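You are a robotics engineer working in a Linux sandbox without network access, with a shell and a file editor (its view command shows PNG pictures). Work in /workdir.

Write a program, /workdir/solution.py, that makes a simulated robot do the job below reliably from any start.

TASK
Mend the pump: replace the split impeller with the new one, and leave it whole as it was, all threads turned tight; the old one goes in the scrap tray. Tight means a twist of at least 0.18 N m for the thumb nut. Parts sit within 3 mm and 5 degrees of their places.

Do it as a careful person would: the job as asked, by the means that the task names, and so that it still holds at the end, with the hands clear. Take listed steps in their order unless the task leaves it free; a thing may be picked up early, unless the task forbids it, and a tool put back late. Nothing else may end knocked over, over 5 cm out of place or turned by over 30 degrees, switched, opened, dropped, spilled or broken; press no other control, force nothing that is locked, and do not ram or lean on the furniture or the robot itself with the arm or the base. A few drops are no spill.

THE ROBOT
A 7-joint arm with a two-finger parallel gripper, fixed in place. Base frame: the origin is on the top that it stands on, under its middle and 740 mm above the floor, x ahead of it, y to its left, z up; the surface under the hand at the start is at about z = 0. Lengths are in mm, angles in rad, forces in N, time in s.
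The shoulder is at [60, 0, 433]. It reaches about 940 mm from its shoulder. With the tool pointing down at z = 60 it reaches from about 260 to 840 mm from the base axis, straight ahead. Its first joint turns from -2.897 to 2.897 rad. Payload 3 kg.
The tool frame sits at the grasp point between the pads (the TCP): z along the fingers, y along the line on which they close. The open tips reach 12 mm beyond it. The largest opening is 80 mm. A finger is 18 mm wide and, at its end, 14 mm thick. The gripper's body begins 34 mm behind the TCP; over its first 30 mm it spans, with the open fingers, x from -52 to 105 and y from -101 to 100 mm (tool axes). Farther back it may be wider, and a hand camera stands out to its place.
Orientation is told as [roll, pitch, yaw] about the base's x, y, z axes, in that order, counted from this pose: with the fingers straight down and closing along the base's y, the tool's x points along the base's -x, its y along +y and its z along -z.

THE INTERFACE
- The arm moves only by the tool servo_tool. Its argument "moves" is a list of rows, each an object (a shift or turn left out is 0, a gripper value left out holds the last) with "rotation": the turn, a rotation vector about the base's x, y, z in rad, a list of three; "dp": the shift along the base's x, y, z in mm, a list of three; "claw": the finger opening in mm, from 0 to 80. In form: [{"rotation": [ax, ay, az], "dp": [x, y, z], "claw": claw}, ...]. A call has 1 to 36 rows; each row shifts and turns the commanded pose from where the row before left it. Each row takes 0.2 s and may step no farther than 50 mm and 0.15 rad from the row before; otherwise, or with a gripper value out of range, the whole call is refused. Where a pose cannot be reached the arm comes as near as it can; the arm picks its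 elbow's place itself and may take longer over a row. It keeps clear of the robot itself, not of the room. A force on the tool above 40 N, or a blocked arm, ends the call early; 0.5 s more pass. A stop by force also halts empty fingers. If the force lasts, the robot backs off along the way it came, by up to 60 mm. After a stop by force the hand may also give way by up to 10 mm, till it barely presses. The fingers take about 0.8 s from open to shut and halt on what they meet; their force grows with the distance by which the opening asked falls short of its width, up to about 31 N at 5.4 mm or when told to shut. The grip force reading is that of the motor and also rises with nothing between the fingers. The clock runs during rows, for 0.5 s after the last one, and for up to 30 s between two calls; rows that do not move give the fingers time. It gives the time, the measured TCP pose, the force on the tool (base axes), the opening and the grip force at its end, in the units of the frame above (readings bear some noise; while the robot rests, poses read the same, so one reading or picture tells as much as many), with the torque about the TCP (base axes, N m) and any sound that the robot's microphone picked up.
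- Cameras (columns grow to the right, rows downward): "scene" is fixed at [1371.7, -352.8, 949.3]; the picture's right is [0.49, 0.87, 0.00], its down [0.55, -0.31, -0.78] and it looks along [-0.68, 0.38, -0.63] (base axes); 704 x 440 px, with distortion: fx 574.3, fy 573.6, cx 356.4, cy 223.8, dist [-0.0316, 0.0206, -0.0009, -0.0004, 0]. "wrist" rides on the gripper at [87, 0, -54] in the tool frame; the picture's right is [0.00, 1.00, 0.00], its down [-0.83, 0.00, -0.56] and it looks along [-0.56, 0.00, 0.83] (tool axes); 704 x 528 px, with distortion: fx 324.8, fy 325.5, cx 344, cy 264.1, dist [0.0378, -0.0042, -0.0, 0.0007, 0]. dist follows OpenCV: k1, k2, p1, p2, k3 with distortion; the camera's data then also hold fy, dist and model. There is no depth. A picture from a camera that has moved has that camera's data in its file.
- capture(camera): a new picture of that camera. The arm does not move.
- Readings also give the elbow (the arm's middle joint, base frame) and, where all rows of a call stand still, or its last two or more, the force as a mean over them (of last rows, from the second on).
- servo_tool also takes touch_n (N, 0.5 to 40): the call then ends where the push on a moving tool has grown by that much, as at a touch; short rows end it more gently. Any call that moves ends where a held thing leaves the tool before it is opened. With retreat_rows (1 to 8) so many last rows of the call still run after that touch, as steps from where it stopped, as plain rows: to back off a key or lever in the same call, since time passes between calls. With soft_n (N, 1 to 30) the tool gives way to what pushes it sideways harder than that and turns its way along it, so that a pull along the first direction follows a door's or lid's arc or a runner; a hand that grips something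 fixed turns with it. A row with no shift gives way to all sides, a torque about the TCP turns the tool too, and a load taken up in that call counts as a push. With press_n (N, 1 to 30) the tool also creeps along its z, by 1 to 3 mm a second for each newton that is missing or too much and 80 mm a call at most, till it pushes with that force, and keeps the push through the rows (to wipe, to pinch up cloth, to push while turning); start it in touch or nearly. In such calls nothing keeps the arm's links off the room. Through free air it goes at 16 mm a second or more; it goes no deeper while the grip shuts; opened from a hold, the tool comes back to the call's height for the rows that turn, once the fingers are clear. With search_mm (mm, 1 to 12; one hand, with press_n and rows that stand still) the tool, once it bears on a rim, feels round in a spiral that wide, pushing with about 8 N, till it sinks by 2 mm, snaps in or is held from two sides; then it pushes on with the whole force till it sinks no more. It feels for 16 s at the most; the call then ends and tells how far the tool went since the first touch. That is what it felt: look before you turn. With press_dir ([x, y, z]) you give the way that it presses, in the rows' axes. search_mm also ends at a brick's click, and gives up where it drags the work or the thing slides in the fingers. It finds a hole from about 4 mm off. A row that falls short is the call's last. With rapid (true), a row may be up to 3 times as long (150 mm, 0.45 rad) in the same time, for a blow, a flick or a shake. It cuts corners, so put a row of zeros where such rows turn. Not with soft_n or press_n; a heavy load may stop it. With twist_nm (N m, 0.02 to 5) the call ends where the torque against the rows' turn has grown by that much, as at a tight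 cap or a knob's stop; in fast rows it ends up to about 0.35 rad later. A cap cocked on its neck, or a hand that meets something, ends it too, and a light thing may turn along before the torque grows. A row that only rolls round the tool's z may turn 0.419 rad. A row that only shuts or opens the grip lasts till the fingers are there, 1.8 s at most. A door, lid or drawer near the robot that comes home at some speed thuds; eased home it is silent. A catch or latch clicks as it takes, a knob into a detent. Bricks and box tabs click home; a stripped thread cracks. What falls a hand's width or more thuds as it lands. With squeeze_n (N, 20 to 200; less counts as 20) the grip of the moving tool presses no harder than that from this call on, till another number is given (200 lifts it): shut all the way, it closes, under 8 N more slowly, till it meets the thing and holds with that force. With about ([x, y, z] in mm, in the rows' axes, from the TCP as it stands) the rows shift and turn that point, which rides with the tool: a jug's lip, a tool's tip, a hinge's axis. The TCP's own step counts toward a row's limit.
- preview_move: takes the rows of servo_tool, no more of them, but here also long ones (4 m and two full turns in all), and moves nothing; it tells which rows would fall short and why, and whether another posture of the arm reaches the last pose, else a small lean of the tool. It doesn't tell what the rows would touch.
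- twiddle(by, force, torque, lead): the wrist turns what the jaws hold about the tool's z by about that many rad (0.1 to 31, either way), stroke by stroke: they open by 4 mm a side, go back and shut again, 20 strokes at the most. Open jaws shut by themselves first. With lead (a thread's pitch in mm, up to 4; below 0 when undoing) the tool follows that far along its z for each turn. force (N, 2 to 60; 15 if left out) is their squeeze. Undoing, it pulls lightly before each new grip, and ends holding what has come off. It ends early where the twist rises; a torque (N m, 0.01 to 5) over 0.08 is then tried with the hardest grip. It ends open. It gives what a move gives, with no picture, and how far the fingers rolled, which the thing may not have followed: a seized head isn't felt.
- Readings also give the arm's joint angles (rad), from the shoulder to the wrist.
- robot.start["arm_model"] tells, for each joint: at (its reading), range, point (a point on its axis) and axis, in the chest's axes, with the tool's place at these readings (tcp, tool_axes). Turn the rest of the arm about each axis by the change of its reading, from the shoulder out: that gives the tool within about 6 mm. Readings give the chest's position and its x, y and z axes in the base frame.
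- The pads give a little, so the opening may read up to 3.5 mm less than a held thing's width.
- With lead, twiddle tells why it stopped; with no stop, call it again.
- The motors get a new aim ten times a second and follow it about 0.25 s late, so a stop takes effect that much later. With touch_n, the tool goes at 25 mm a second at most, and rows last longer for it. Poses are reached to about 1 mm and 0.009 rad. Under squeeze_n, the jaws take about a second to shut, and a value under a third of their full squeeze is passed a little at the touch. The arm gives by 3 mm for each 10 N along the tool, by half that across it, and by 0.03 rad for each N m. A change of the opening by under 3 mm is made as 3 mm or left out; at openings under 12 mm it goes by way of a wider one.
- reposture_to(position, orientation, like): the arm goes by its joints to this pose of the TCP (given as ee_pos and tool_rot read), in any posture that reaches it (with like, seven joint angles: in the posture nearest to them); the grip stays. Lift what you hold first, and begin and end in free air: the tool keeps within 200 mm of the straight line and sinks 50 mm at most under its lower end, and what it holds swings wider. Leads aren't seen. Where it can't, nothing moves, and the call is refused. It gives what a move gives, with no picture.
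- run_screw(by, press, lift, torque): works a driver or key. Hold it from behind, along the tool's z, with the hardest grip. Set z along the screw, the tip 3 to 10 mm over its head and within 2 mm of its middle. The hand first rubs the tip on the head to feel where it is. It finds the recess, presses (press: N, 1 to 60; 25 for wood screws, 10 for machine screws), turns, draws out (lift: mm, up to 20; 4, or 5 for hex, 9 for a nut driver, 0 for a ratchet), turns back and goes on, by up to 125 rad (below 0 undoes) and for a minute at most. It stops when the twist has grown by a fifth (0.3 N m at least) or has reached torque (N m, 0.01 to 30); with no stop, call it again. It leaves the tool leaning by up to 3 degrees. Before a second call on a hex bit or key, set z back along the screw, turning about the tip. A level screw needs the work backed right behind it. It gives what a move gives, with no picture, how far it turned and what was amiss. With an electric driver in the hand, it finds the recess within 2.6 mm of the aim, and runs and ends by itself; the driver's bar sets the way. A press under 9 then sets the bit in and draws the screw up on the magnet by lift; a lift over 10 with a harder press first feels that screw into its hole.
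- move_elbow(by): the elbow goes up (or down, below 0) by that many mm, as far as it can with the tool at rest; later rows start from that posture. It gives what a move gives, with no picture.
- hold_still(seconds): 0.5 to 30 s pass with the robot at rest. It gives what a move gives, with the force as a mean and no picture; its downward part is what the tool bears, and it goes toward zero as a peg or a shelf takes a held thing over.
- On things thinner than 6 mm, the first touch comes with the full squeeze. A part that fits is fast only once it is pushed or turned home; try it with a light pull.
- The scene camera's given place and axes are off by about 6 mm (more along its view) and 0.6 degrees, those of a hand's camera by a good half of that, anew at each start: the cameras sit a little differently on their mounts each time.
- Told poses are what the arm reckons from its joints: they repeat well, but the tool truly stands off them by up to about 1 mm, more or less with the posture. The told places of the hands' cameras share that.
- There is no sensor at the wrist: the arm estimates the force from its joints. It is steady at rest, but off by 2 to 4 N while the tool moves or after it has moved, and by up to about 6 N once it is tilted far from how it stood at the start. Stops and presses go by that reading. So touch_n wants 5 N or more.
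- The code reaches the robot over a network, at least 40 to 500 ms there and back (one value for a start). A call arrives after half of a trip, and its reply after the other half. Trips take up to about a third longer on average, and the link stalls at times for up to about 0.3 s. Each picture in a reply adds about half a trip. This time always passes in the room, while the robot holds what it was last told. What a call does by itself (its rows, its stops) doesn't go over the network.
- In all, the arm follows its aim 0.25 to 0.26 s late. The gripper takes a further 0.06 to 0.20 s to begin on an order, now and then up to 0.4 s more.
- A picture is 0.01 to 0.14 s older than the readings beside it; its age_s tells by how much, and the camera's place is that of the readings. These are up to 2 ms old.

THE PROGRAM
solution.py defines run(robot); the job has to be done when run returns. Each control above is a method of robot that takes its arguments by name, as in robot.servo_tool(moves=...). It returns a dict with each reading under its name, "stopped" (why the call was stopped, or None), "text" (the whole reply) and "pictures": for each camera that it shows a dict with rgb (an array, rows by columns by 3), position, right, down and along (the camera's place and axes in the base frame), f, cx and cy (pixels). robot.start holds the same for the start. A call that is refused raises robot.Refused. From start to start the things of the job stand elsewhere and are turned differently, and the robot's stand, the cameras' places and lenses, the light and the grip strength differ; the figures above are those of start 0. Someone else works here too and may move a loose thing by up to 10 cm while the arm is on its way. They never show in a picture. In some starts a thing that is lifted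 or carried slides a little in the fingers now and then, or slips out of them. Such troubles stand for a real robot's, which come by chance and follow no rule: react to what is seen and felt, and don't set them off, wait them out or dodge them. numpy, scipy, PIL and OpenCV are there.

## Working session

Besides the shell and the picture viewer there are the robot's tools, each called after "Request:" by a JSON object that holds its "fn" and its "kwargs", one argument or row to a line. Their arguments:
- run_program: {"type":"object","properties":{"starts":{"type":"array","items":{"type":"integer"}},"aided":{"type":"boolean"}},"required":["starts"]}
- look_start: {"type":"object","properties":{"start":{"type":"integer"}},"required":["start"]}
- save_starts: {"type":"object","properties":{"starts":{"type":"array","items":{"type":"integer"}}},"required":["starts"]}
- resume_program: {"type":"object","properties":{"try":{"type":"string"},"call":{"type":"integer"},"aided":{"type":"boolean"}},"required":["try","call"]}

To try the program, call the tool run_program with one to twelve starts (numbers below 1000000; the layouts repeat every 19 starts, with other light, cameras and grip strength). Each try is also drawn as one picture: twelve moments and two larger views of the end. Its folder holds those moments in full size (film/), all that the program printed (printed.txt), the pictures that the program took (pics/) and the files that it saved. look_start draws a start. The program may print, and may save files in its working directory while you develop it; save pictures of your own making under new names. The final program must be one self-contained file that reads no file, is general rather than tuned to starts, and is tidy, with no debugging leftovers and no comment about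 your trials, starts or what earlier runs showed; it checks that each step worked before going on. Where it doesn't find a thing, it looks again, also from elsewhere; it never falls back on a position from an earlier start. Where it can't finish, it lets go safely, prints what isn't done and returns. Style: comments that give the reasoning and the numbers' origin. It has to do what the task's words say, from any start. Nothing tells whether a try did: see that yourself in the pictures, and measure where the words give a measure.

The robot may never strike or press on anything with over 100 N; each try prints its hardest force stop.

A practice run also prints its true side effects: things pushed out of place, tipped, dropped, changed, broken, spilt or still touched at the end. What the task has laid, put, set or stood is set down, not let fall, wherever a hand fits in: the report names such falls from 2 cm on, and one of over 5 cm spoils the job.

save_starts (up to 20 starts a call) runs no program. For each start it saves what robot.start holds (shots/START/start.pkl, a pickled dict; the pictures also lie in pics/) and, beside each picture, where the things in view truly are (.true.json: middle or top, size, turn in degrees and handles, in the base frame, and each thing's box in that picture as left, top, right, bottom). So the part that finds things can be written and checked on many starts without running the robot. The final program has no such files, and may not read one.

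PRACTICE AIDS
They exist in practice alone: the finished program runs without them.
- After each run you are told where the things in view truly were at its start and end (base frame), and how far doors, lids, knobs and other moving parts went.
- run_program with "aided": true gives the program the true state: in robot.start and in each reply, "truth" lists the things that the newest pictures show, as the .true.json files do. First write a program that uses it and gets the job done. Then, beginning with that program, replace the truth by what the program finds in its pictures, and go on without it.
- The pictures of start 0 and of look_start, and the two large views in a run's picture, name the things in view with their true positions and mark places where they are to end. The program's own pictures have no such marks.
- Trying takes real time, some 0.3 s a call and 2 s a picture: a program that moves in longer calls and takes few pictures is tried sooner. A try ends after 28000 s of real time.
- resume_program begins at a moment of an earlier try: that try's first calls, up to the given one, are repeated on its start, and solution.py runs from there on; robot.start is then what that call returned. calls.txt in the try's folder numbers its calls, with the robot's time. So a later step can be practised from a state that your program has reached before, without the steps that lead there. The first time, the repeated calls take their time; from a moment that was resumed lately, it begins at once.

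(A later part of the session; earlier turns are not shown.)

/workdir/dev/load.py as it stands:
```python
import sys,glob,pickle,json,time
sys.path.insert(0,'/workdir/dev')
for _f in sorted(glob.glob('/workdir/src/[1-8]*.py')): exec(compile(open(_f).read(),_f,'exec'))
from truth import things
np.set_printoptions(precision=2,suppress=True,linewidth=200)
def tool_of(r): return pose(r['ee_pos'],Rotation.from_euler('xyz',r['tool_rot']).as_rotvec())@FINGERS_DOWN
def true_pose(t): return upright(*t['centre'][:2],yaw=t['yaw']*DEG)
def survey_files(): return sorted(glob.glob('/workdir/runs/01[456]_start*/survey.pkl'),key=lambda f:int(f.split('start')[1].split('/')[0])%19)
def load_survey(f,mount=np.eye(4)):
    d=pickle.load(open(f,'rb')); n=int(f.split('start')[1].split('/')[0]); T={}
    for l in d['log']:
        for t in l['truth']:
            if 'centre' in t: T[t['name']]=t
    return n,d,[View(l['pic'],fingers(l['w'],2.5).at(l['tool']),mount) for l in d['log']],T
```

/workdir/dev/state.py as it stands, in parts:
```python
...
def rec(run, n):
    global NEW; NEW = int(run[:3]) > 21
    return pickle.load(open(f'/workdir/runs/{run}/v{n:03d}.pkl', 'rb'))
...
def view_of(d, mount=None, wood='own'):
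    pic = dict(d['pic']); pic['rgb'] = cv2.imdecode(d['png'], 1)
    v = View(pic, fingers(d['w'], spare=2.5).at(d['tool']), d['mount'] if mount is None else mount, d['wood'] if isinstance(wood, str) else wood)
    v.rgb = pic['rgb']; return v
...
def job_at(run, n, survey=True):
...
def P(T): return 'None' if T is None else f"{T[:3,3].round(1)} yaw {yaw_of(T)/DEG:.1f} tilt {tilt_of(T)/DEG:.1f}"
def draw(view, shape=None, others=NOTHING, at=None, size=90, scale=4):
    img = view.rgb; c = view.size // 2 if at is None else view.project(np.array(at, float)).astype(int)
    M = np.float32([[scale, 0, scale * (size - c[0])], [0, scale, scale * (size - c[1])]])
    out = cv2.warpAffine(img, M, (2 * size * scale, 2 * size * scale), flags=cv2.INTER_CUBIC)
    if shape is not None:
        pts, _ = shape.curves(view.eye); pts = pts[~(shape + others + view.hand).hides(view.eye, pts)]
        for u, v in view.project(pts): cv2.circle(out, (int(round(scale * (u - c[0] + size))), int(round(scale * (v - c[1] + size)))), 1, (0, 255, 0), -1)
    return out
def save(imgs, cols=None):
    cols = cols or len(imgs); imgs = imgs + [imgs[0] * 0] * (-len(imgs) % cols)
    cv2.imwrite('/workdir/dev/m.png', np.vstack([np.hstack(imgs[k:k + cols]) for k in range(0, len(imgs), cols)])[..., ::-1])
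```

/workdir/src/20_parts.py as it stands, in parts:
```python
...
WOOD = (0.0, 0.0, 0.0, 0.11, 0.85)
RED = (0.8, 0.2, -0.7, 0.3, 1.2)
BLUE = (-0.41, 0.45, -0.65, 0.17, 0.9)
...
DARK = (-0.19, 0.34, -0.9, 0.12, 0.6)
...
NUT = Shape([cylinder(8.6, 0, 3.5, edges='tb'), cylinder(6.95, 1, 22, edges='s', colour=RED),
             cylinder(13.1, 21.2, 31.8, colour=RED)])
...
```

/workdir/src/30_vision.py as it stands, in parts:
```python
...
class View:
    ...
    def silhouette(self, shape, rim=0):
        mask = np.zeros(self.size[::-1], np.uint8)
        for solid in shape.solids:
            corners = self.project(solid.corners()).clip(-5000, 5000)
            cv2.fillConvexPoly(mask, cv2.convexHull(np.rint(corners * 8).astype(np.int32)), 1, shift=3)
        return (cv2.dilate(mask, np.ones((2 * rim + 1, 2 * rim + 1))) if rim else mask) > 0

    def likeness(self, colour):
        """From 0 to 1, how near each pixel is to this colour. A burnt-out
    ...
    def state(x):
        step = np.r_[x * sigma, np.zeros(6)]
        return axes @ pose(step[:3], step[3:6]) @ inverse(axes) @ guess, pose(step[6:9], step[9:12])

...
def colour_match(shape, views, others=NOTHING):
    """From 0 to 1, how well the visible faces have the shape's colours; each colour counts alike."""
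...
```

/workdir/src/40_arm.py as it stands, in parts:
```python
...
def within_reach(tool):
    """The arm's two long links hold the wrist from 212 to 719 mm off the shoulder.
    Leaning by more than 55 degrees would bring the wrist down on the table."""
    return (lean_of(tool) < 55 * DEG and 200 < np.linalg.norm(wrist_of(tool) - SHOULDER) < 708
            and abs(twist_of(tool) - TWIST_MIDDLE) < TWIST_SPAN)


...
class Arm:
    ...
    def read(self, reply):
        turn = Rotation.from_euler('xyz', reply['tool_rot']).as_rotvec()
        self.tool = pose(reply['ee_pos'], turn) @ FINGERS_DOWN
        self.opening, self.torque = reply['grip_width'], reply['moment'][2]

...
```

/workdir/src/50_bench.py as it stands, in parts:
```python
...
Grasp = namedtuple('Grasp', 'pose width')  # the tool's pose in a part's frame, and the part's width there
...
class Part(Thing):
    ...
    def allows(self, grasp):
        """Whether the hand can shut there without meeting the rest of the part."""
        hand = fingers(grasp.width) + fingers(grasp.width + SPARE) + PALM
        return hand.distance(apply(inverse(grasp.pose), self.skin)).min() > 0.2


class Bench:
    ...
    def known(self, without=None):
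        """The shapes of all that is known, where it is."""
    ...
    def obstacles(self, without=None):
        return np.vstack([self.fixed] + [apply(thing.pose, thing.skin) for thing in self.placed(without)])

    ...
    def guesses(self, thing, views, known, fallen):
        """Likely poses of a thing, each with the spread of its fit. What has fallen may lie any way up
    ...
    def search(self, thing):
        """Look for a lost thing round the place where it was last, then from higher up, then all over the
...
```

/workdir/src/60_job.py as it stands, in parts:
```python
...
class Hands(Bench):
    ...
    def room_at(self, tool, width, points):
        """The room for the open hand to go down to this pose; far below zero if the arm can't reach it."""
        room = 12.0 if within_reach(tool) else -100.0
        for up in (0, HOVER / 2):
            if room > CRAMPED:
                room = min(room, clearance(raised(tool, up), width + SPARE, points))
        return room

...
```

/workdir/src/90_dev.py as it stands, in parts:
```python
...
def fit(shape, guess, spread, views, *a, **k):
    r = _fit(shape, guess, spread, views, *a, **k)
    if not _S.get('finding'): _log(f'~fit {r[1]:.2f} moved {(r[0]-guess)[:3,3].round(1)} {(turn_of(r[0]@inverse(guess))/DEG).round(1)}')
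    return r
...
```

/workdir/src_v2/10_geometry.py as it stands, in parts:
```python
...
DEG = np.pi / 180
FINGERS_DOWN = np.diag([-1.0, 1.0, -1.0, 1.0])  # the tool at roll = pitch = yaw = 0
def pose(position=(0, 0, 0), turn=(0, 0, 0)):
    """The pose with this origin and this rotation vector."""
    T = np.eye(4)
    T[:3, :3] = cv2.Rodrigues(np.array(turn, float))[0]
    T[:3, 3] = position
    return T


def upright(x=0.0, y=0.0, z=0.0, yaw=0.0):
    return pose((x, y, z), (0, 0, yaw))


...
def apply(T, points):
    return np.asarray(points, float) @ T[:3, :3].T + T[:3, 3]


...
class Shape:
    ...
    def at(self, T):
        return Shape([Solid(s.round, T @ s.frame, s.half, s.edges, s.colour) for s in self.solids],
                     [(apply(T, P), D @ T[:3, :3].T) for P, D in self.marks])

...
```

```bash
cd /workdir && cat > /tmp/a.py <<'E'
exec(open('/workdir/dev/state.py').read())
imgs=[]
for n in (80,82,83,84):
    d=rec('027_start64',n); job=job_at('027_start64',n,False); v=view_of(d)
    nut=job.nuts[0]
    T= job.arm.tool@job.in_hand if job.held else nut.pose
    print(n, colour_match(NUT.at(T),[v]), v.wood)
    imgs.append(draw(v,NUT.at(T),at=apply(T,nut.middle),size=70,scale=3))
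    v.rgb=np.uint8(np.dstack([v.likeness(RED)*255]*3)); imgs.append(draw(v,NUT.at(T),at=apply(T,nut.middle),size=70,scale=3))
save(imgs,4)
E
python3 /tmp/a.py; sed -n 769,1000p runs/027_start59/log.txt | grep -n "TROUBLE\|TEST DROP\|SPOT\|^take_off\|^put_on\|^throw_out\|LOOK" | cut -c1-200 | head -40
```

```text
80 0.3208768844604492 [ 0.2  -0.37  4.81]
82 0.015941334888339043 [ 0.19 -0.35  5.02]
83 0.38649165630340576 [ 0.2  -0.36  4.96]
84 0.22755775451660157 [ 0.2  -0.36  4.96]
1:put_on(pump chamber) call 293 t 760.0
7:      LOOK 66 (call 296) T: pump chamber [477.0, 3.0] z [0.0, 26.0] yaw -41.0 tilt 0
12:      LOOK 67 (call 299) T: pump chamber [477.0, 3.0] z [0.0, 26.0] yaw -41.0 tilt 0
25:        LOOK 68 (call 306) T: pump chamber [457.0, 245.0] z [126.0, 153.0] yaw 0.0 tilt 0
37:      LOOK 69 (call 312) T: new impeller [450.0, 245.0] z [73.0, 95.0] yaw 120.0 tilt 0
42:put_on(inlet cover) call 312 t 797.9
48:      LOOK 70 (call 315) T: inlet cover [284.0, 265.0] z [0.0, 21.0] yaw 39.0 tilt 0
53:      LOOK 71 (call 318) T: inlet cover [284.0, 265.0] z [0.0, 21.0] yaw 39.0 tilt 0
64:        LOOK 72 (call 323) T: inlet cover [450.0, 244.0] z [126.0, 148.0] yaw 0.0 tilt 0
75:      LOOK 73 (call 328) T: inlet cover [450.0, 246.0] z [96.0, 117.0] yaw 0.0 tilt 0
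80:put_on(thumb nut) call 328 t 827.4
86:      LOOK 74 (call 331) T: thumb nut [440.0, 106.0] z [0.0, 32.0] yaw -179.0 tilt 0
92:      LOOK 75 (call 335) T: thumb nut [440.0, 106.0] z [0.0, 32.0] yaw -179.0 tilt 0
104:        LOOK 76 (call 341) T: thumb nut [478.0, 274.0] z [127.0, 159.0] yaw -68.0 tilt 0
183:      LOOK 77 (call 401) T: thumb nut [478.0, 273.0] z [102.0, 134.0] yaw -121.0 tilt 0
188:put_on(thumb nut) call 401 t 980.9
195:      LOOK 78 (call 405) T: thumb nut [507.0, 104.0] z [0.0, 32.0] yaw -71.0 tilt 180
206:      LOOK 79 (call 410) T: thumb nut [507.0, 104.0] z [0.0, 32.0] yaw -71.0 tilt 180
223:      LOOK 80 (call 418) T: thumb nut [446.0, 104.0] z [69.0, 102.0] yaw -68.0 tilt 100
```

View /workdir/dev/m.png

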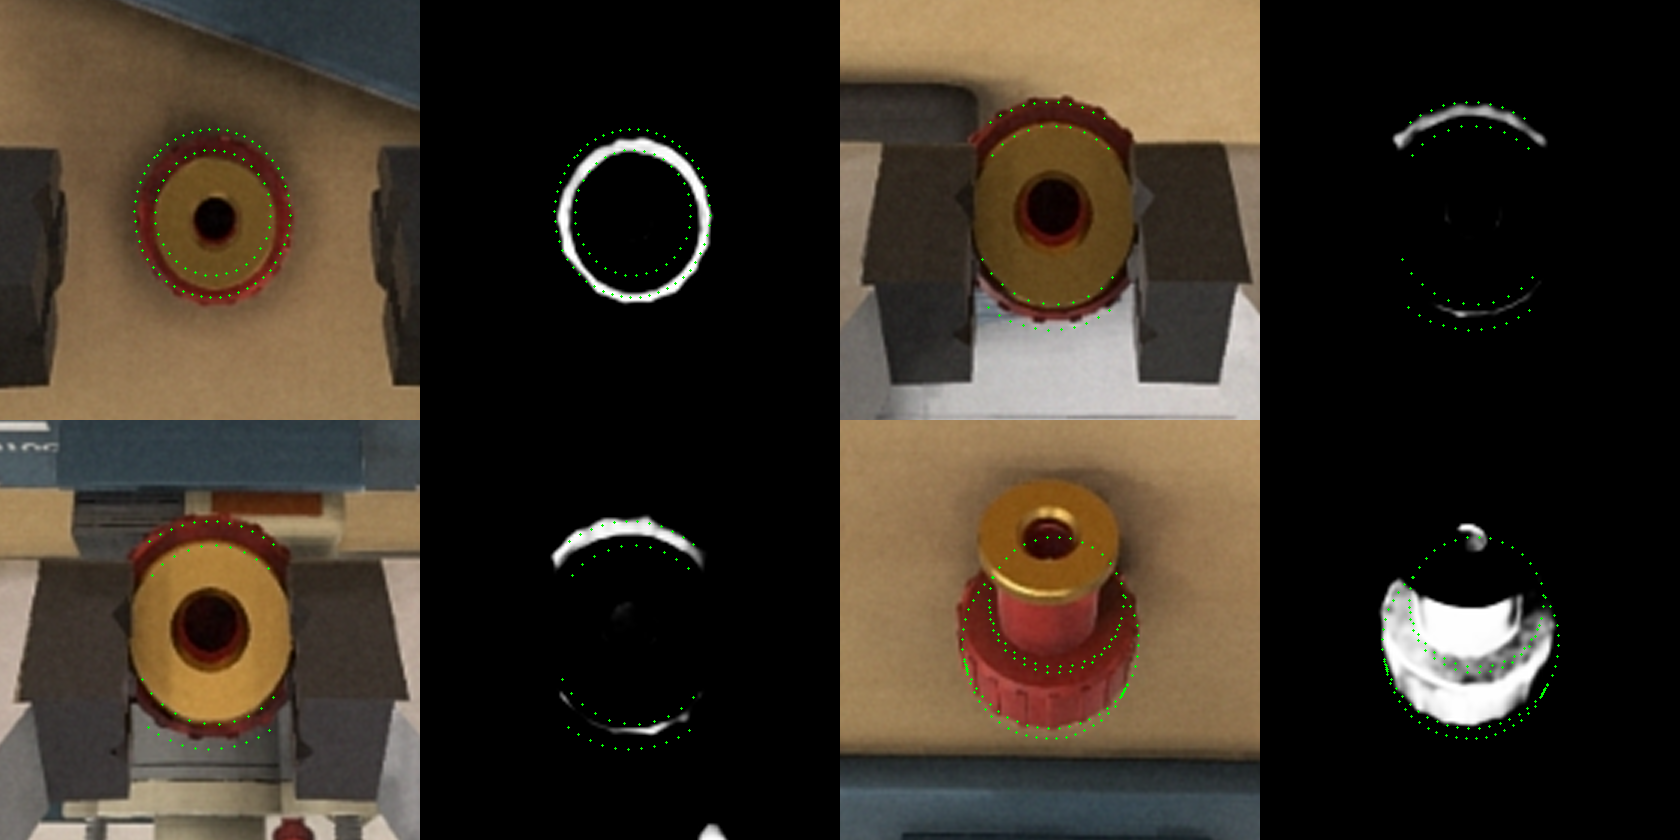

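```bash
cd /workdir && for s in 57 62 63 65; do echo == $s; grep -n "TROUBLE\|TEST DROP\|SPOT\|^take_off\|^put_on\|^throw_out" runs/027_start$s/log.txt | cut -c1-200 | head -32; done
```

```text
== 57
24:  SPOT scrap tray views 8 fallen False -> True [693.7 194.   -1.5] yaw 113.2 tilt 0.0 cpu 1.9 | T [694.0, 194.0, 15.0] yaw 112.0 tilt 0
25:  SPOT new impeller views 8 fallen False -> True [421.7  55.2  -0.5] yaw -7.0 tilt 0.0 cpu 2.3 | T [421.0, 57.0, 11.0] yaw 112.0 tilt 0
26:take_off(thumb nut) call 16 t 36.3
86:      TEST DROP thumb nut at [549.9   5.3  99.6]
87:      !! TROUBLE test drop
100:  SPOT thumb nut views 4 fallen True -> True [568.  -53.7  32. ] yaw 180.0 tilt 179.6 cpu 3.1 | T [568.0, -53.0, 16.0] yaw -176.0 tilt 180 | T [522.0, 116.0, 118.0] yaw 0.0 tilt 0
106:take_off(thumb nut) call 64 t 163.7
107:take_off(thumb nut) call 64 t 163.7
182:take_off(inlet cover) call 107 t 271.5
217:take_off(pump chamber) call 123 t 298.1
254:throw_out(split impeller) call 141 t 327.2
277:      TEST DROP split impeller at [607.5 164.2 158.5]
278:      !! TROUBLE test drop
291:  SPOT split impeller views 4 fallen True -> False  cpu 6.0 | T [607.0, 161.0, 21.0] yaw 4.0 tilt 0
300:  SPOT split impeller views 4 fallen True -> False  cpu 7.3 | T [607.0, 161.0, 21.0] yaw 4.0 tilt 0
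309:  SPOT split impeller views 4 fallen True -> False  cpu 5.8 | T [607.0, 161.0, 21.0] yaw 4.0 tilt 0
318:  SPOT split impeller views 4 fallen True -> False  cpu 6.1
327:  SPOT split impeller views 4 fallen True -> False  cpu 6.4 | T [607.0, 161.0, 21.0] yaw 4.0 tilt 0
336:  SPOT split impeller views 4 fallen True -> False  cpu 6.2
345:  SPOT split impeller views 4 fallen True -> False  cpu 5.5
354:  SPOT split impeller views 4 fallen True -> False  cpu 5.8 | T [607.0, 161.0, 21.0] yaw 4.0 tilt 0
363:  SPOT split impeller views 4 fallen True -> False  cpu 5.5 | T [607.0, 161.0, 21.0] yaw 4.0 tilt 0
372:  SPOT split impeller views 4 fallen True -> False  cpu 5.5 | T [607.0, 161.0, 21.0] yaw 4.0 tilt 0
381:  SPOT split impeller views 4 fallen True -> False  cpu 6.6 | T [607.0, 161.0, 21.0] yaw 4.0 tilt 0
382:  !! TROUBLE the split impeller cannot be found
== 62
24:  SPOT scrap tray views 8 fallen False -> True [618.9 549.7  -0. ] yaw 55.8 tilt 0.0 cpu 1.8 | T [619.0, 549.0, 15.0] yaw -124.0 tilt 0
25:  SPOT new impeller views 8 fallen False -> True [457.3 304.1  -0.5] yaw 18.3 tilt 0.0 cpu 2.2 | T [456.0, 304.0, 11.0] yaw -102.0 tilt 0
26:take_off(thumb nut) call 16 t 39.4
102:take_off(thumb nut) call 60 t 163.6
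177:take_off(inlet cover) call 103 t 281.3
201:      TEST DROP inlet cover at [449.8 199.6 125.5]
202:      !! TROUBLE test drop
215:  SPOT inlet cover views 4 fallen True -> True [449.7 200.   -0.5] yaw 20.0 tilt 0.0 cpu 10.3 | T [449.0, 200.0, 11.0] yaw 20.0 tilt 0
225:take_off(inlet cover) call 128 t 332.6
226:take_off(pump chamber) call 128 t 332.6
251:      TEST DROP pump chamber at [473.4 346.3 162.5]
252:      !! TROUBLE test drop
265:  SPOT pump chamber views 4 fallen True -> True [428.3 358.8  25.5] yaw 82.2 tilt 179.3 cpu 19.2 | T [428.0, 366.0, 13.0] yaw 82.0 tilt 180
277:take_off(pump chamber) call 154 t 400.6
278:throw_out(split impeller) call 154 t 400.6
324:put_on(new impeller) call 170 t 450.2
388:put_on(pump chamber) call 192 t 486.0
391:        !! TROUBLE there is no room to take the pump chamber
404:  SPOT pump chamber views 4 fallen True -> True [428.4 359.1  25.5] yaw 82.2 tilt 179.5 cpu 32.1 | T [428.0, 366.0, 13.0] yaw 82.0 tilt 180
411:put_on(pump chamber) call 202 t 521.2
414:        !! TROUBLE there is no room to take the pump chamber
427:  SPOT pump chamber views 4 fallen True -> True [428.4 358.9  25.7] yaw 82.2 tilt 179.4 cpu 37.1 | T [428.0, 366.0, 13.0] yaw 82.0 tilt 180
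434:put_on(pump chamber) call 212 t 571.4
437:        !! TROUBLE there is no room to take the pump chamber
450:  SPOT pump chamber views 4 fallen True -> True [428.5 359.1  25.6] yaw 82.2 tilt 179.4 cpu 32.0 | T [428.0, 366.0, 13.0] yaw 82.0 tilt 180
457:put_on(pump chamber) call 222 t 621.5
460:        !! TROUBLE there is no room to take the pump chamber
473:  SPOT pump chamber views 4 fallen True -> True [428.4 359.   25.5] yaw 82.3 tilt 179.5 cpu 37.1 | T [428.0, 366.0, 13.0] yaw 82.0 tilt 180
480:put_on(pump chamber) call 232 t 671.7
483:        !! TROUBLE there is no room to take the pump chamber
496:  SPOT pump chamber views 4 fallen True -> True [428.4 359.   25.7] yaw 82.2 tilt 179.5 cpu 33.0 | T [428.0, 366.0, 13.0] yaw 82.0 tilt 180
503:put_on(pump chamber) call 242 t 721.9
== 63
24:  SPOT scrap tray views 8 fallen False -> True [718.6 212.9  -1.2] yaw 109.5 tilt 0.0 cpu 1.8 | T [719.0, 212.0, 15.0] yaw 110.0 tilt 0
25:  SPOT new impeller views 8 fallen False -> True [786.3  40.5  -0. ] yaw 29.0 tilt 0.0 cpu 1.8 | T [787.0, 40.0, 11.0] yaw 151.0 tilt 0
26:take_off(thumb nut) call 16 t 36.7
87:      TEST DROP thumb nut at [575.5 156.  171.9]
88:      !! TROUBLE test drop
101:  SPOT thumb nut views 4 fallen True -> True [707.3 244.6  12.2] yaw -99.1 tilt 76.7 cpu 3.1 | T [707.0, 229.0, 16.0] yaw 148.0 tilt 79 | T [522.0, 116.0, 118.0] yaw 0.0 tilt 0
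104:take_off(thumb nut) call 65 t 166.2
105:take_off(thumb nut) call 65 t 166.2
179:take_off(inlet cover) call 106 t 273.9
228:take_off(pump chamber) call 124 t 306.1
253:      TEST DROP pump chamber at [496.5  77.2 162.6]
254:      !! TROUBLE test drop
267:  SPOT pump chamber views 4 fallen True -> True [ 221.3 -234.3   50.2] yaw 137.0 tilt 151.6 cpu 26.4 | T [607.0, -36.0, 24.0] yaw 125.0 tilt 90
274:  SPOT thumb nut views 4 fallen False -> False  cpu 0.4 | T [707.0, 229.0, 16.0] yaw 148.0 tilt 79 | T [611.0, -94.0, 16.0] yaw -110.0 tilt 180
277:take_off(pump chamber) call 150 t 356.3
278:throw_out(split impeller) call 150 t 356.3
319:      SPOT scrap tray views 4 fallen False -> True [719.1 213.   -0.7] yaw 110.7 tilt 0.0 cpu 1.1 | T [720.0, 211.0, 15.0] yaw 111.0 tilt 0
332:      TEST DROP split impeller at [717.4 213.2 180.4]
333:      !! TROUBLE test drop
346:  SPOT split impeller views 4 fallen True -> True [752.1 176.6  24.6] yaw 162.1 tilt 134.5 cpu 6.6 | T [745.0, 173.0, 17.0] yaw 112.0 tilt 135
353:  SPOT thumb nut views 4 fallen False -> False  cpu 0.3 | T [681.0, 238.0, 16.0] yaw -180.0 tilt 79 | T [611.0, -94.0, 16.0] yaw -110.0 tilt 180
361:throw_out(split impeller) call 184 t 451.7
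362:put_on(new impeller) call 184 t 451.7
440:put_on(pump chamber) call 204 t 492.9
448:      !! TROUBLE the arm did not get where it was sent (out of reach)
461:  SPOT pump chamber views 4 fallen True -> True [ -21.1 -256.8   51.6] yaw 113.1 tilt 136.0 cpu 10.4 | T [607.0, -36.0, 24.0] yaw 125.0 tilt 90
462:put_on(pump chamber) call 218 t 531.0
465:        !! TROUBLE there is no room to take the pump chamber
478:  SPOT pump chamber views 4 fallen True -> True [ -27.1 -255.7   52.6] yaw 113.9 tilt 136.4 cpu 10.7 | T [607.0, -36.0, 24.0] yaw 125.0 tilt 90
479:put_on(pump chamber) call 228 t 568.3
482:        !! TROUBLE there is no room to take the pump chamber
495:  SPOT pump chamber views 4 fallen True -> True [ -31.6 -253.7   54.4] yaw 122.3 tilt 136.4 cpu 10.8 | T [607.0, -36.0, 24.0] yaw 125.0 tilt 90
== 65
24:  SPOT scrap tray views 8 fallen False -> True [682.4 251.2  -1.1] yaw 79.4 tilt 0.0 cpu 2.0 | T [683.0, 250.0, 15.0] yaw -99.0 tilt 0
25:  SPOT new impeller views 8 fallen False -> True [481.7 299.9  -0.5] yaw 12.5 tilt 0.0 cpu 2.3 | T [482.0, 300.0, 11.0] yaw 132.0 tilt 0
26:take_off(thumb nut) call 16 t 34.5
101:take_off(thumb nut) call 59 t 145.1
162:      TEST DROP thumb nut at [335.1 195.3 154.5]
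163:      !! TROUBLE test drop
176:  SPOT thumb nut views 4 fallen True -> True [335.4 194.4  -0.7] yaw -0.0 tilt 0.0 cpu 3.3 | T [501.0, 56.0, 16.0] yaw -158.0 tilt 0 | T [335.0, 195.0, 16.0] yaw -160.0 tilt 0
182:take_off(thumb nut) call 108 t 265.6
183:take_off(inlet cover) call 108 t 265.6
219:take_off(pump chamber) call 125 t 294.8
242:      TEST DROP pump chamber at [517.3 172.1 162.7]
243:      !! TROUBLE test drop
256:  SPOT pump chamber views 4 fallen True -> True [550.4 -71.9  -0.1] yaw 52.3 tilt 0.0 cpu 23.4 | T [554.0, -66.0, 13.0] yaw 52.0 tilt 0
270:take_off(pump chamber) call 149 t 337.6
271:throw_out(split impeller) call 149 t 337.6
318:put_on(new impeller) call 167 t 387.9
349:      TEST DROP new impeller at [489.9 285.8 160.4]
350:      !! TROUBLE test drop
363:  SPOT new impeller views 4 fallen True -> True [489.7 285.   -0.7] yaw 9.1 tilt 0.0 cpu 9.5 | T [490.0, 285.0, 11.0] yaw 129.0 tilt 0
373:put_on(new impeller) call 191 t 435.7
485:put_on(pump chamber) call 229 t 507.7
525:put_on(inlet cover) call 247 t 538.1
567:put_on(thumb nut) call 266 t 565.8
681:put_on(thumb nut) call 340 t 695.9
```

```bash
cd /workdir && cat > /tmp/b.py <<'E'
exec(open('/workdir/dev/state.py').read())
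import re,sys
def looks_before(run,line):
    L=open(f'/workdir/runs/{run}/log.txt').read().split('\n')[:line]
    return [int(m.group(1)) for l in L if (m:=re.search(r'LOOK (\d+)',l))][-4:]
imgs=[]
for run,line in (('027_start57',291),('027_start62',404),('027_start63',267)):
    ns=looks_before(run,line); print(run,ns)
    for n in ns: imgs.append(cv2.resize(view_of(rec(run,n)).rgb,(528,396),interpolation=cv2.INTER_AREA))
save(imgs,4)
E
python3 /tmp/b.py
```

```text
027_start57 [29, 30, 31, 32]
027_start62 [38, 39, 40, 41]
027_start63 [25, 26, 27, 28]
```

View /workdir/dev/m.png

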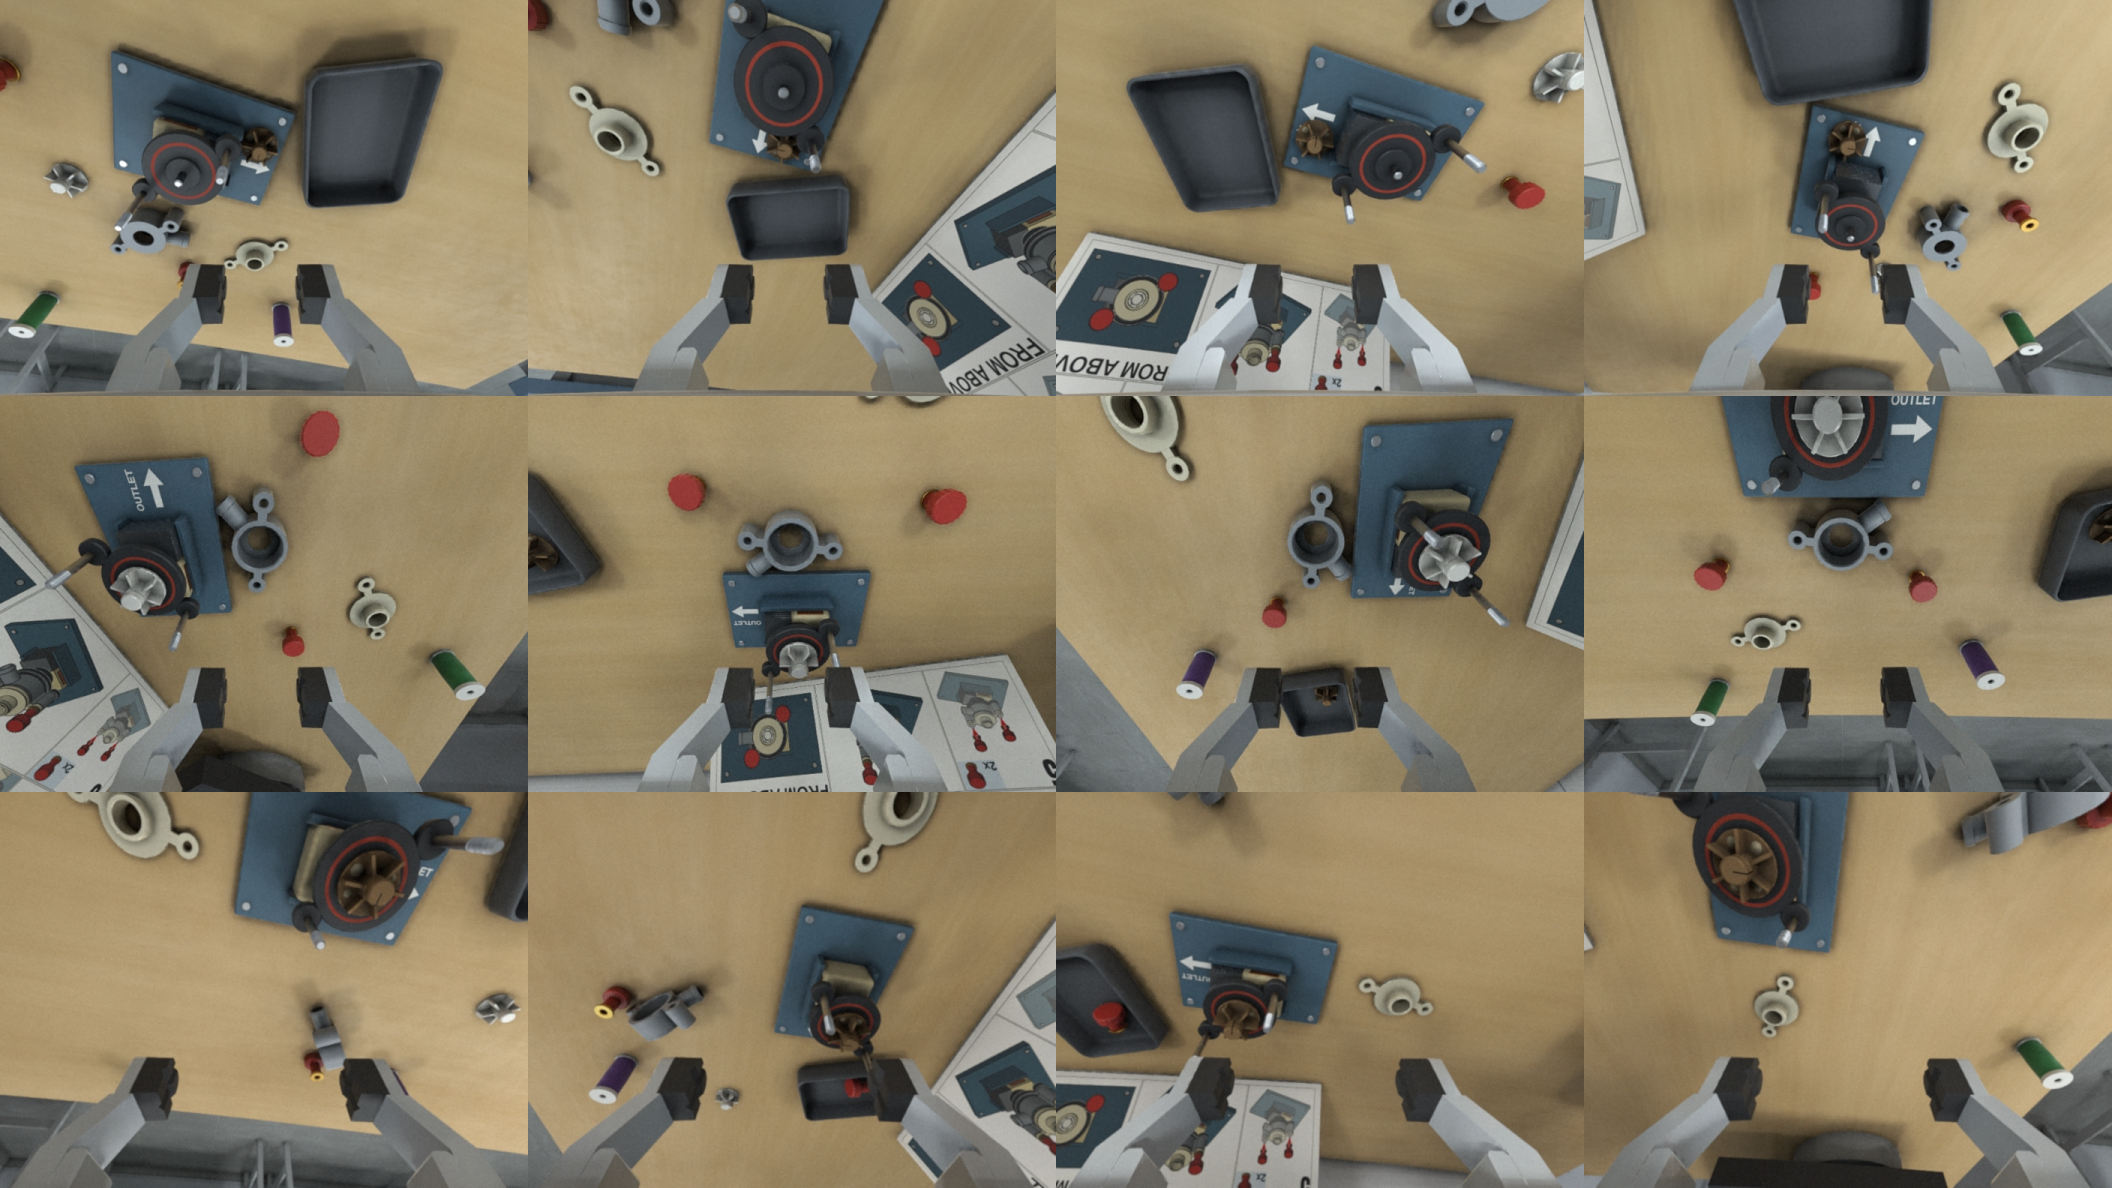

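```bash
cd /workdir && cat dev/reg.py; cat > /tmp/c.py <<'E'
exec(open('/workdir/dev/state.py').read())
run='027_start57'
job=job_at(run,32); views=[view_of(rec(run,n)) for n in (29,30,31,32)]
th=job.old; known=job.known(th)
T=upright(607,161,9,4*DEG)
imgs=[]
tall = Shape([solid for solid in known.solids if solid.colour not in (BLUE, DARK)])
for v in views:
    imgs.append(draw(v,th.shape.at(T),at=(607,161,20),size=60,scale=3))
for v in views:
    ev=np.maximum(v.likeness(th.colour), 0.7 * (1 - v.likeness(WOOD)) * ~v.silhouette(known, 3))
    rgb=np.uint8(np.dstack([ev*255]*3)); rgb[v.silhouette(tall,3)]=(80,0,0); v.rgb=rgb
    imgs.append(draw(v,None,at=(607,161,20),size=60,scale=3))
save(imgs,4)
for s,T,sp in job.guesses(th,views,known,True)[:30]:
    U,found,_=fit(th.shape, T, sp, views, known, (8, 6, 4, 3, 2, 1.5), pose(apply(T, th.middle)))
    cm=colour_match(th.shape.at(U), views, known)
    print(f'{s:.2f}',P(T),'->',P(U),f'{found:.2f} {cm:.2f} r {found**2*np.sqrt(s*cm):.2f}')
E
python3 /tmp/c.py
```

```text
"""Regression of spot() over the logged searches."""
import os; os.environ['OMP_NUM_THREADS']=os.environ['OPENBLAS_NUM_THREADS']='1'
exec(open('/workdir/dev/state.py').read())
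import re, multiprocessing
cv2.setNumThreads(1)
def cases(run):
    out=[]; n=0; seen={}
    for l in open(f'/workdir/runs/{run}/log.txt'):
        m=re.match(r' *LOOK (\d+)',l)
        if m: n=int(m.group(1))
        m=re.match(r' *SPOT (.*) views (\d+) fallen (\w+) -> (\w+)(.*)',l)
        if m and '| T' in l:
            key=(m.group(1),re.sub(r'\d\.0','',l[l.index('| T'):].split(']')[0]))
            seen[key]=seen.get(key,0)+1
            if seen[key]<=2: out.append((run,n,m.group(1),int(m.group(2)),m.group(3)=='True',m.group(4)=='True'))
    return out
def one(c):
    run,n,name,k,fallen,was=c
    try:
        job=job_at(run,max(n,9))
        if k==8: views=job.views; thing=[t for t in job.things if t.name==name][0]; job.new.lost=True; thing.lost=True; thing.pose=None
        else:
            views=[view_of(rec(run,j)) for j in range(n-k+1,n+1)]
            cand=[t for t in job.things if t.name==name]; thing=max(cand,key=lambda t:(t.lost,-gap(t.pose,job.arm.tool)))
        T=[x for j in range(n-k+1,n+1) for x in rec(run,j)['truth'] if x['name']==name and 'centre' in x]
        t=time.process_time(); ok=job.spot(thing,views,fallen); t=time.process_time()-t
        r=getattr(job,'ratings',[0])+[max([a for a,m in job.all_ratings if min(np.linalg.norm(m-x['centre']) for x in T)>25],default=0)]
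        if not ok: return c,f'MISS {np.round(r,2)} was {was}',t,r
        mid=apply(thing.pose,thing.shape.corners()); mid=(mid.min(0)+mid.max(0))/2
        x=min(T,key=lambda x:np.linalg.norm(mid-x['centre'])); e=np.linalg.norm(mid-x['centre']); dt=tilt_of(thing.pose)/DEG-x.get('tilt',0)
        return c,f"{'ok  ' if e<5 and abs(dt)<6 else 'BAD '} e {e:.1f} tilt {x.get('tilt')} dt {dt:.0f} r {np.round(r,2)} cpu {t:.0f}",t,r
    except Exception as e:
        import traceback; return c,'ERR '+traceback.format_exc()[-300:],0,[0]
if __name__=='__main__':
    runs=sorted(os.path.basename(d) for p in sys.argv[2:] for d in glob.glob(f'/workdir/runs/{p}*') if os.path.exists(d+'/v009.pkl'))
    cs=[c for r in runs for c in cases(r) if sys.argv[1]=='all' or (sys.argv[1]=='fallen')==(c[3]!=8)]
    with multiprocessing.Pool(os.cpu_count()) as p: res=p.map(one,cs,1)
    good={}
    for c,s,t,r in res:
        if c[3]==8 and s.startswith('ok'): good.setdefault(c[2],[]).append(r)
        else: print(c[0][:3],c[0][9:],*c[1:4],s)
    for k,v in good.items(): v=np.array(v); print(k,len(v),np.sort(v[:,0]).round(2)[:6],np.median(v[:,0]).round(2),'alike',np.sort(v[:,1]).round(2)[-6:])
0.44 [ 752.5 -155.8   20.7] yaw -80.0 tilt 80.0 -> [ 753.2 -155.9   21.7] yaw -76.3 tilt 79.5 0.35 0.00 r 0.00
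0.44 [ 751.5 -156.2   20.7] yaw -60.0 tilt 80.0 -> [ 753.  -155.6   21.4] yaw -92.4 tilt 81.4 0.36 0.00 r 0.00
0.43 [ 761.6 -175.4   10.6] yaw 120.0 tilt 25.0 -> [ 763.4 -175.9   10. ] yaw 119.8 tilt 31.8 0.35 0.00 r 0.00
0.43 [ 754.1 -153.8   20.7] yaw -100.0 tilt 80.0 -> [ 753.2 -152.8   21. ] yaw -60.1 tilt 83.8 0.36 0.00 r 0.00
0.42 [ 758.8 -168.5   25. ] yaw 180.0 tilt 180.0 -> [ 760.1 -169.6   24.3] yaw 177.2 tilt 174.6 0.51 0.00 r 0.00
0.42 [ 759.8 -175.5   10.5] yaw 112.5 tilt 25.0 -> [ 760.3 -175.4   10.1] yaw 117.4 tilt 33.0 0.33 0.00 r 0.00
0.42 [ 751.2 -152.1   24.8] yaw 120.0 tilt 140.0 -> [ 751.5 -152.4   23.8] yaw 117.6 tilt 141.6 0.35 0.00 r 0.00
0.42 [ 759.2 -173.5   10.6] yaw 100.0 tilt 25.0 -> [ 759.8 -174.4   10.6] yaw 104.6 tilt 30.4 0.31 0.00 r 0.00
0.42 [ 376.3 -171.4   24.8] yaw 140.0 tilt 140.0 -> [ 376.9 -172.5   25.1] yaw 142.2 tilt 145.6 0.24 0.00 r 0.00
0.42 [ 382.3 -171.8   24.8] yaw -0.0 tilt 140.0 -> [ 380.9 -173.1   26.3] yaw -13.8 tilt 137.0 0.41 0.00 r 0.00
0.41 [ 757.5 -169.    25. ] yaw 168.0 tilt 180.0 -> [ 759.1 -170.3   24.1] yaw 169.0 tilt 174.6 0.56 0.00 r 0.00
0.41 [ 758.8 -168.5   25. ] yaw 156.0 tilt 180.0 -> [ 758.6 -170.3   24.2] yaw 163.2 tilt 174.8 0.49 0.00 r 0.00
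0.40 [ 765.4 -185.8    3. ] yaw 0.0 tilt 0.0 -> [ 766.1 -185.7    4.6] yaw 8.7 tilt 4.6 0.44 0.00 r 0.00
0.40 [ 765.4 -185.8    3. ] yaw 36.0 tilt 0.0 -> [ 766.8 -186.5    5.3] yaw 32.3 tilt 0.9 0.46 0.00 r 0.00
0.40 [ 369.4 -194.5    0. ] yaw 0.0 tilt 0.0 -> [ 363.6 -194.7    0.4] yaw -7.2 tilt 0.1 0.28 0.00 r 0.00
0.40 [ 765.4 -185.8    3. ] yaw 12.0 tilt 0.0 -> [ 766.3 -186.1    4.7] yaw 11.1 tilt 3.8 0.46 0.00 r 0.00
0.40 [ 369.4 -194.5    0. ] yaw 48.0 tilt 0.0 -> [ 367.2 -197.4    0.3] yaw 52.8 tilt 0.0 0.31 0.00 r 0.00
0.40 [ 369.4 -194.5    0. ] yaw 12.0 tilt 0.0 -> [ 365.  -195.5    0.5] yaw 3.5 tilt 0.1 0.28 0.00 r 0.00
0.39 [ 370.5 -194.2    0. ] yaw 36.0 tilt 0.0 -> [ 372.2 -196.9    0. ] yaw 34.0 tilt 0.1 0.25 0.00 r 0.00
0.39 [ 770. -195.    0.] yaw 24.0 tilt 0.0 -> [ 771.3 -196.2    0.1] yaw 28.1 tilt 0.1 0.44 0.00 r 0.00
0.39 [ 770. -195.    0.] yaw 12.0 tilt 0.0 -> [ 770.8 -196.4    0.1] yaw 13.4 tilt 0.1 0.41 0.00 r 0.00
0.70 [550.  144.1  72.6] yaw 0.3 tilt 0.0 -> [551.5 143.   77.2] yaw -0.7 tilt 5.5 0.19 0.00 r 0.00
0.70 [550.  144.1  72.6] yaw 20.3 tilt 0.0 -> [551.1 144.3  76.8] yaw 24.8 tilt 1.4 0.17 0.00 r 0.00
0.70 [550.  144.1  72.6] yaw 40.3 tilt 0.0 -> [550.7 145.2  76.6] yaw 43.3 tilt 2.2 0.19 0.00 r 0.00
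0.70 [550.  144.1  78.6] yaw 0.3 tilt 0.0 -> [550.4 143.5  79.4] yaw -2.7 tilt 2.6 0.18 0.00 r 0.00
0.70 [550.  144.1  78.6] yaw 20.3 tilt 0.0 -> [550.4 143.1  79.4] yaw 19.7 tilt 4.8 0.17 0.00 r 0.00
0.70 [550.  144.1  78.6] yaw 40.3 tilt 0.0 -> [550.  144.9  79.5] yaw 44.5 tilt 4.9 0.19 0.00 r 0.00
0.70 [550.  144.1  84.6] yaw 0.3 tilt 0.0 -> [551.2 143.1  84.2] yaw 2.9 tilt 3.4 0.18 0.00 r 0.00
0.70 [550.  144.1  84.6] yaw 20.3 tilt 0.0 -> [551.1 143.8  84.3] yaw 23.9 tilt 1.7 0.17 0.00 r 0.00
0.70 [550.  144.1  84.6] yaw 40.3 tilt 0.0 -> [551.1 143.8  83.9] yaw 39.6 tilt 1.6 0.17 0.00 r 0.00
```

View /workdir/dev/m.png

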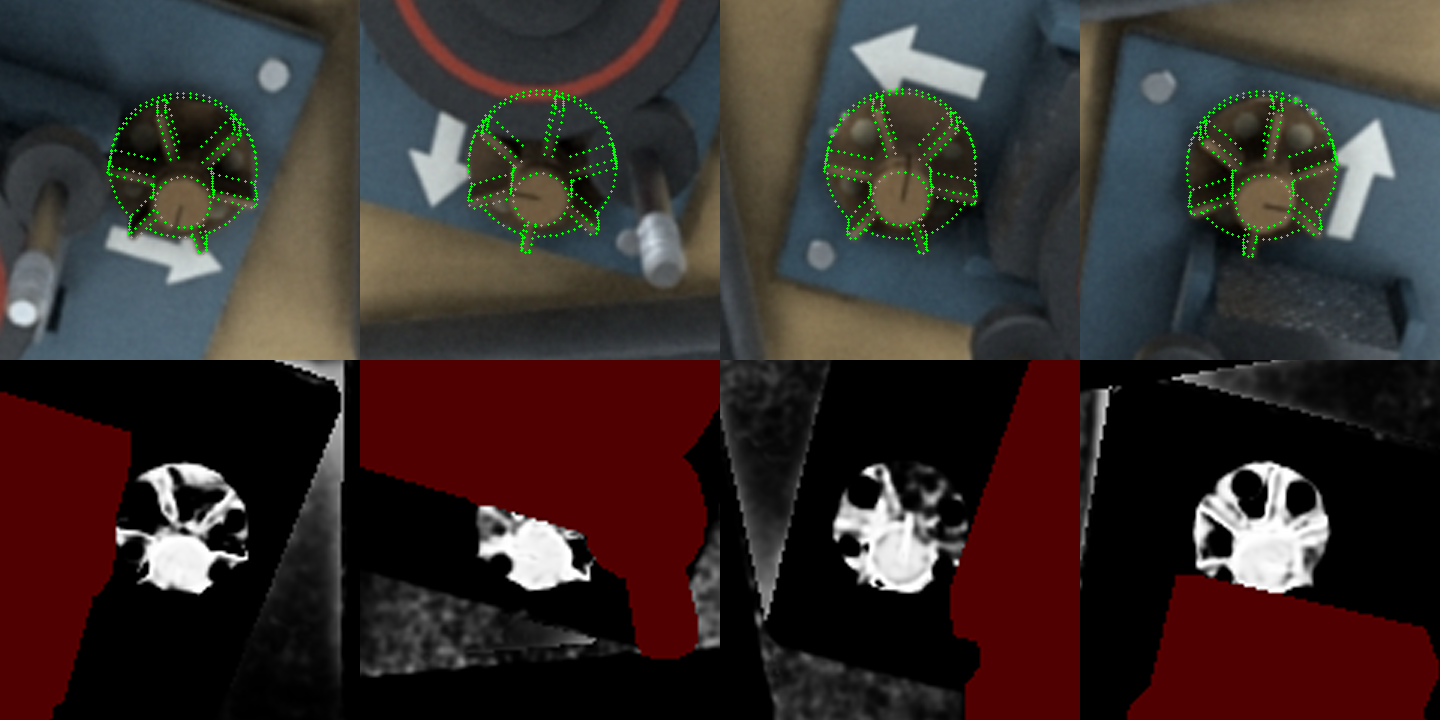

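```bash
cd /workdir && cp -r src src_v3 && cat > /tmp/d.py <<'E'
exec(open('/workdir/dev/state.py').read())
run='027_start62'
job=job_at(run,42); th=job.chamber; th.lost=False
print(P(th.pose),P(job.pump)); pts=job.obstacles(th)
allpts={'all':pts,'fixed':job.fixed}
def test(name,grasps):
    for k,p in allpts.items():
        r=[]
        for g in grasps:
            tool=th.pose@g.pose
            if not within_reach(tool): continue
            room=job.room_at(tool,g.width,p)
            if room>-30 and th.allows(g): r.append((room,g))
        r.sort(key=lambda x:-x[0]); print(name,k,len(r),[(round(a,1),P(g.pose)) for a,g in r[:2]])
def G(centre,width,rolls=(0,),yaws=range(0,360,10),pitches=range(130,181,10)):
    return [Grasp(pose(centre)@upright(yaw=y*DEG)@FINGERS_DOWN@pose(turn=(0,s*p*DEG,0))@pose(turn=(r*DEG,0,0))@upright(z=-b),width) for y in yaws for p in pitches for s in (1,-1) for r in rolls for b in (0,6)]
test('ring',G((0,0,4),52))
test('ear',G((28.3,28.3,4),18)+G((-28.3,-28.3,4),18))
test('outlet',G((40,0,10),18.2))
test('roll',G((0,0,4),52,(-25,-15,15,25),pitches=(150,165,180)))
E
python3 /tmp/d.py
```

```text
[428.4 359.1  25.5] yaw 82.2 tilt 179.5 [358.  421.1  -0.4] yaw 45.1 tilt 0.0
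ring all 56 [(np.float64(-7.8), '[ 2.5  3.  -0.6] yaw -130.0 tilt 40.0'), (np.float64(-8.0), '[-2.   0.4 -1.6] yaw 170.0 tilt 20.0')]
ring fixed 99 [(np.float64(-3.4), '[3.  3.5 0.1] yaw -130.0 tilt 50.0'), (np.float64(-7.8), '[ 2.5  3.  -0.6] yaw -130.0 tilt 40.0')]
ear all 65 [(np.float64(9.1), '[28.3 28.3 -2. ] yaw 70.0 tilt 0.0'), (np.float64(9.1), '[28.3 28.3 -2. ] yaw 70.0 tilt 0.0')]
ear fixed 84 [(12.0, '[29.  30.2 -1.6] yaw 70.0 tilt 20.0'), (12.0, '[30.6 32.3  0.1] yaw -120.0 tilt 50.0')]
outlet all 0 []
outlet fixed 0 []
roll all 0 []
roll fixed 0 []
```

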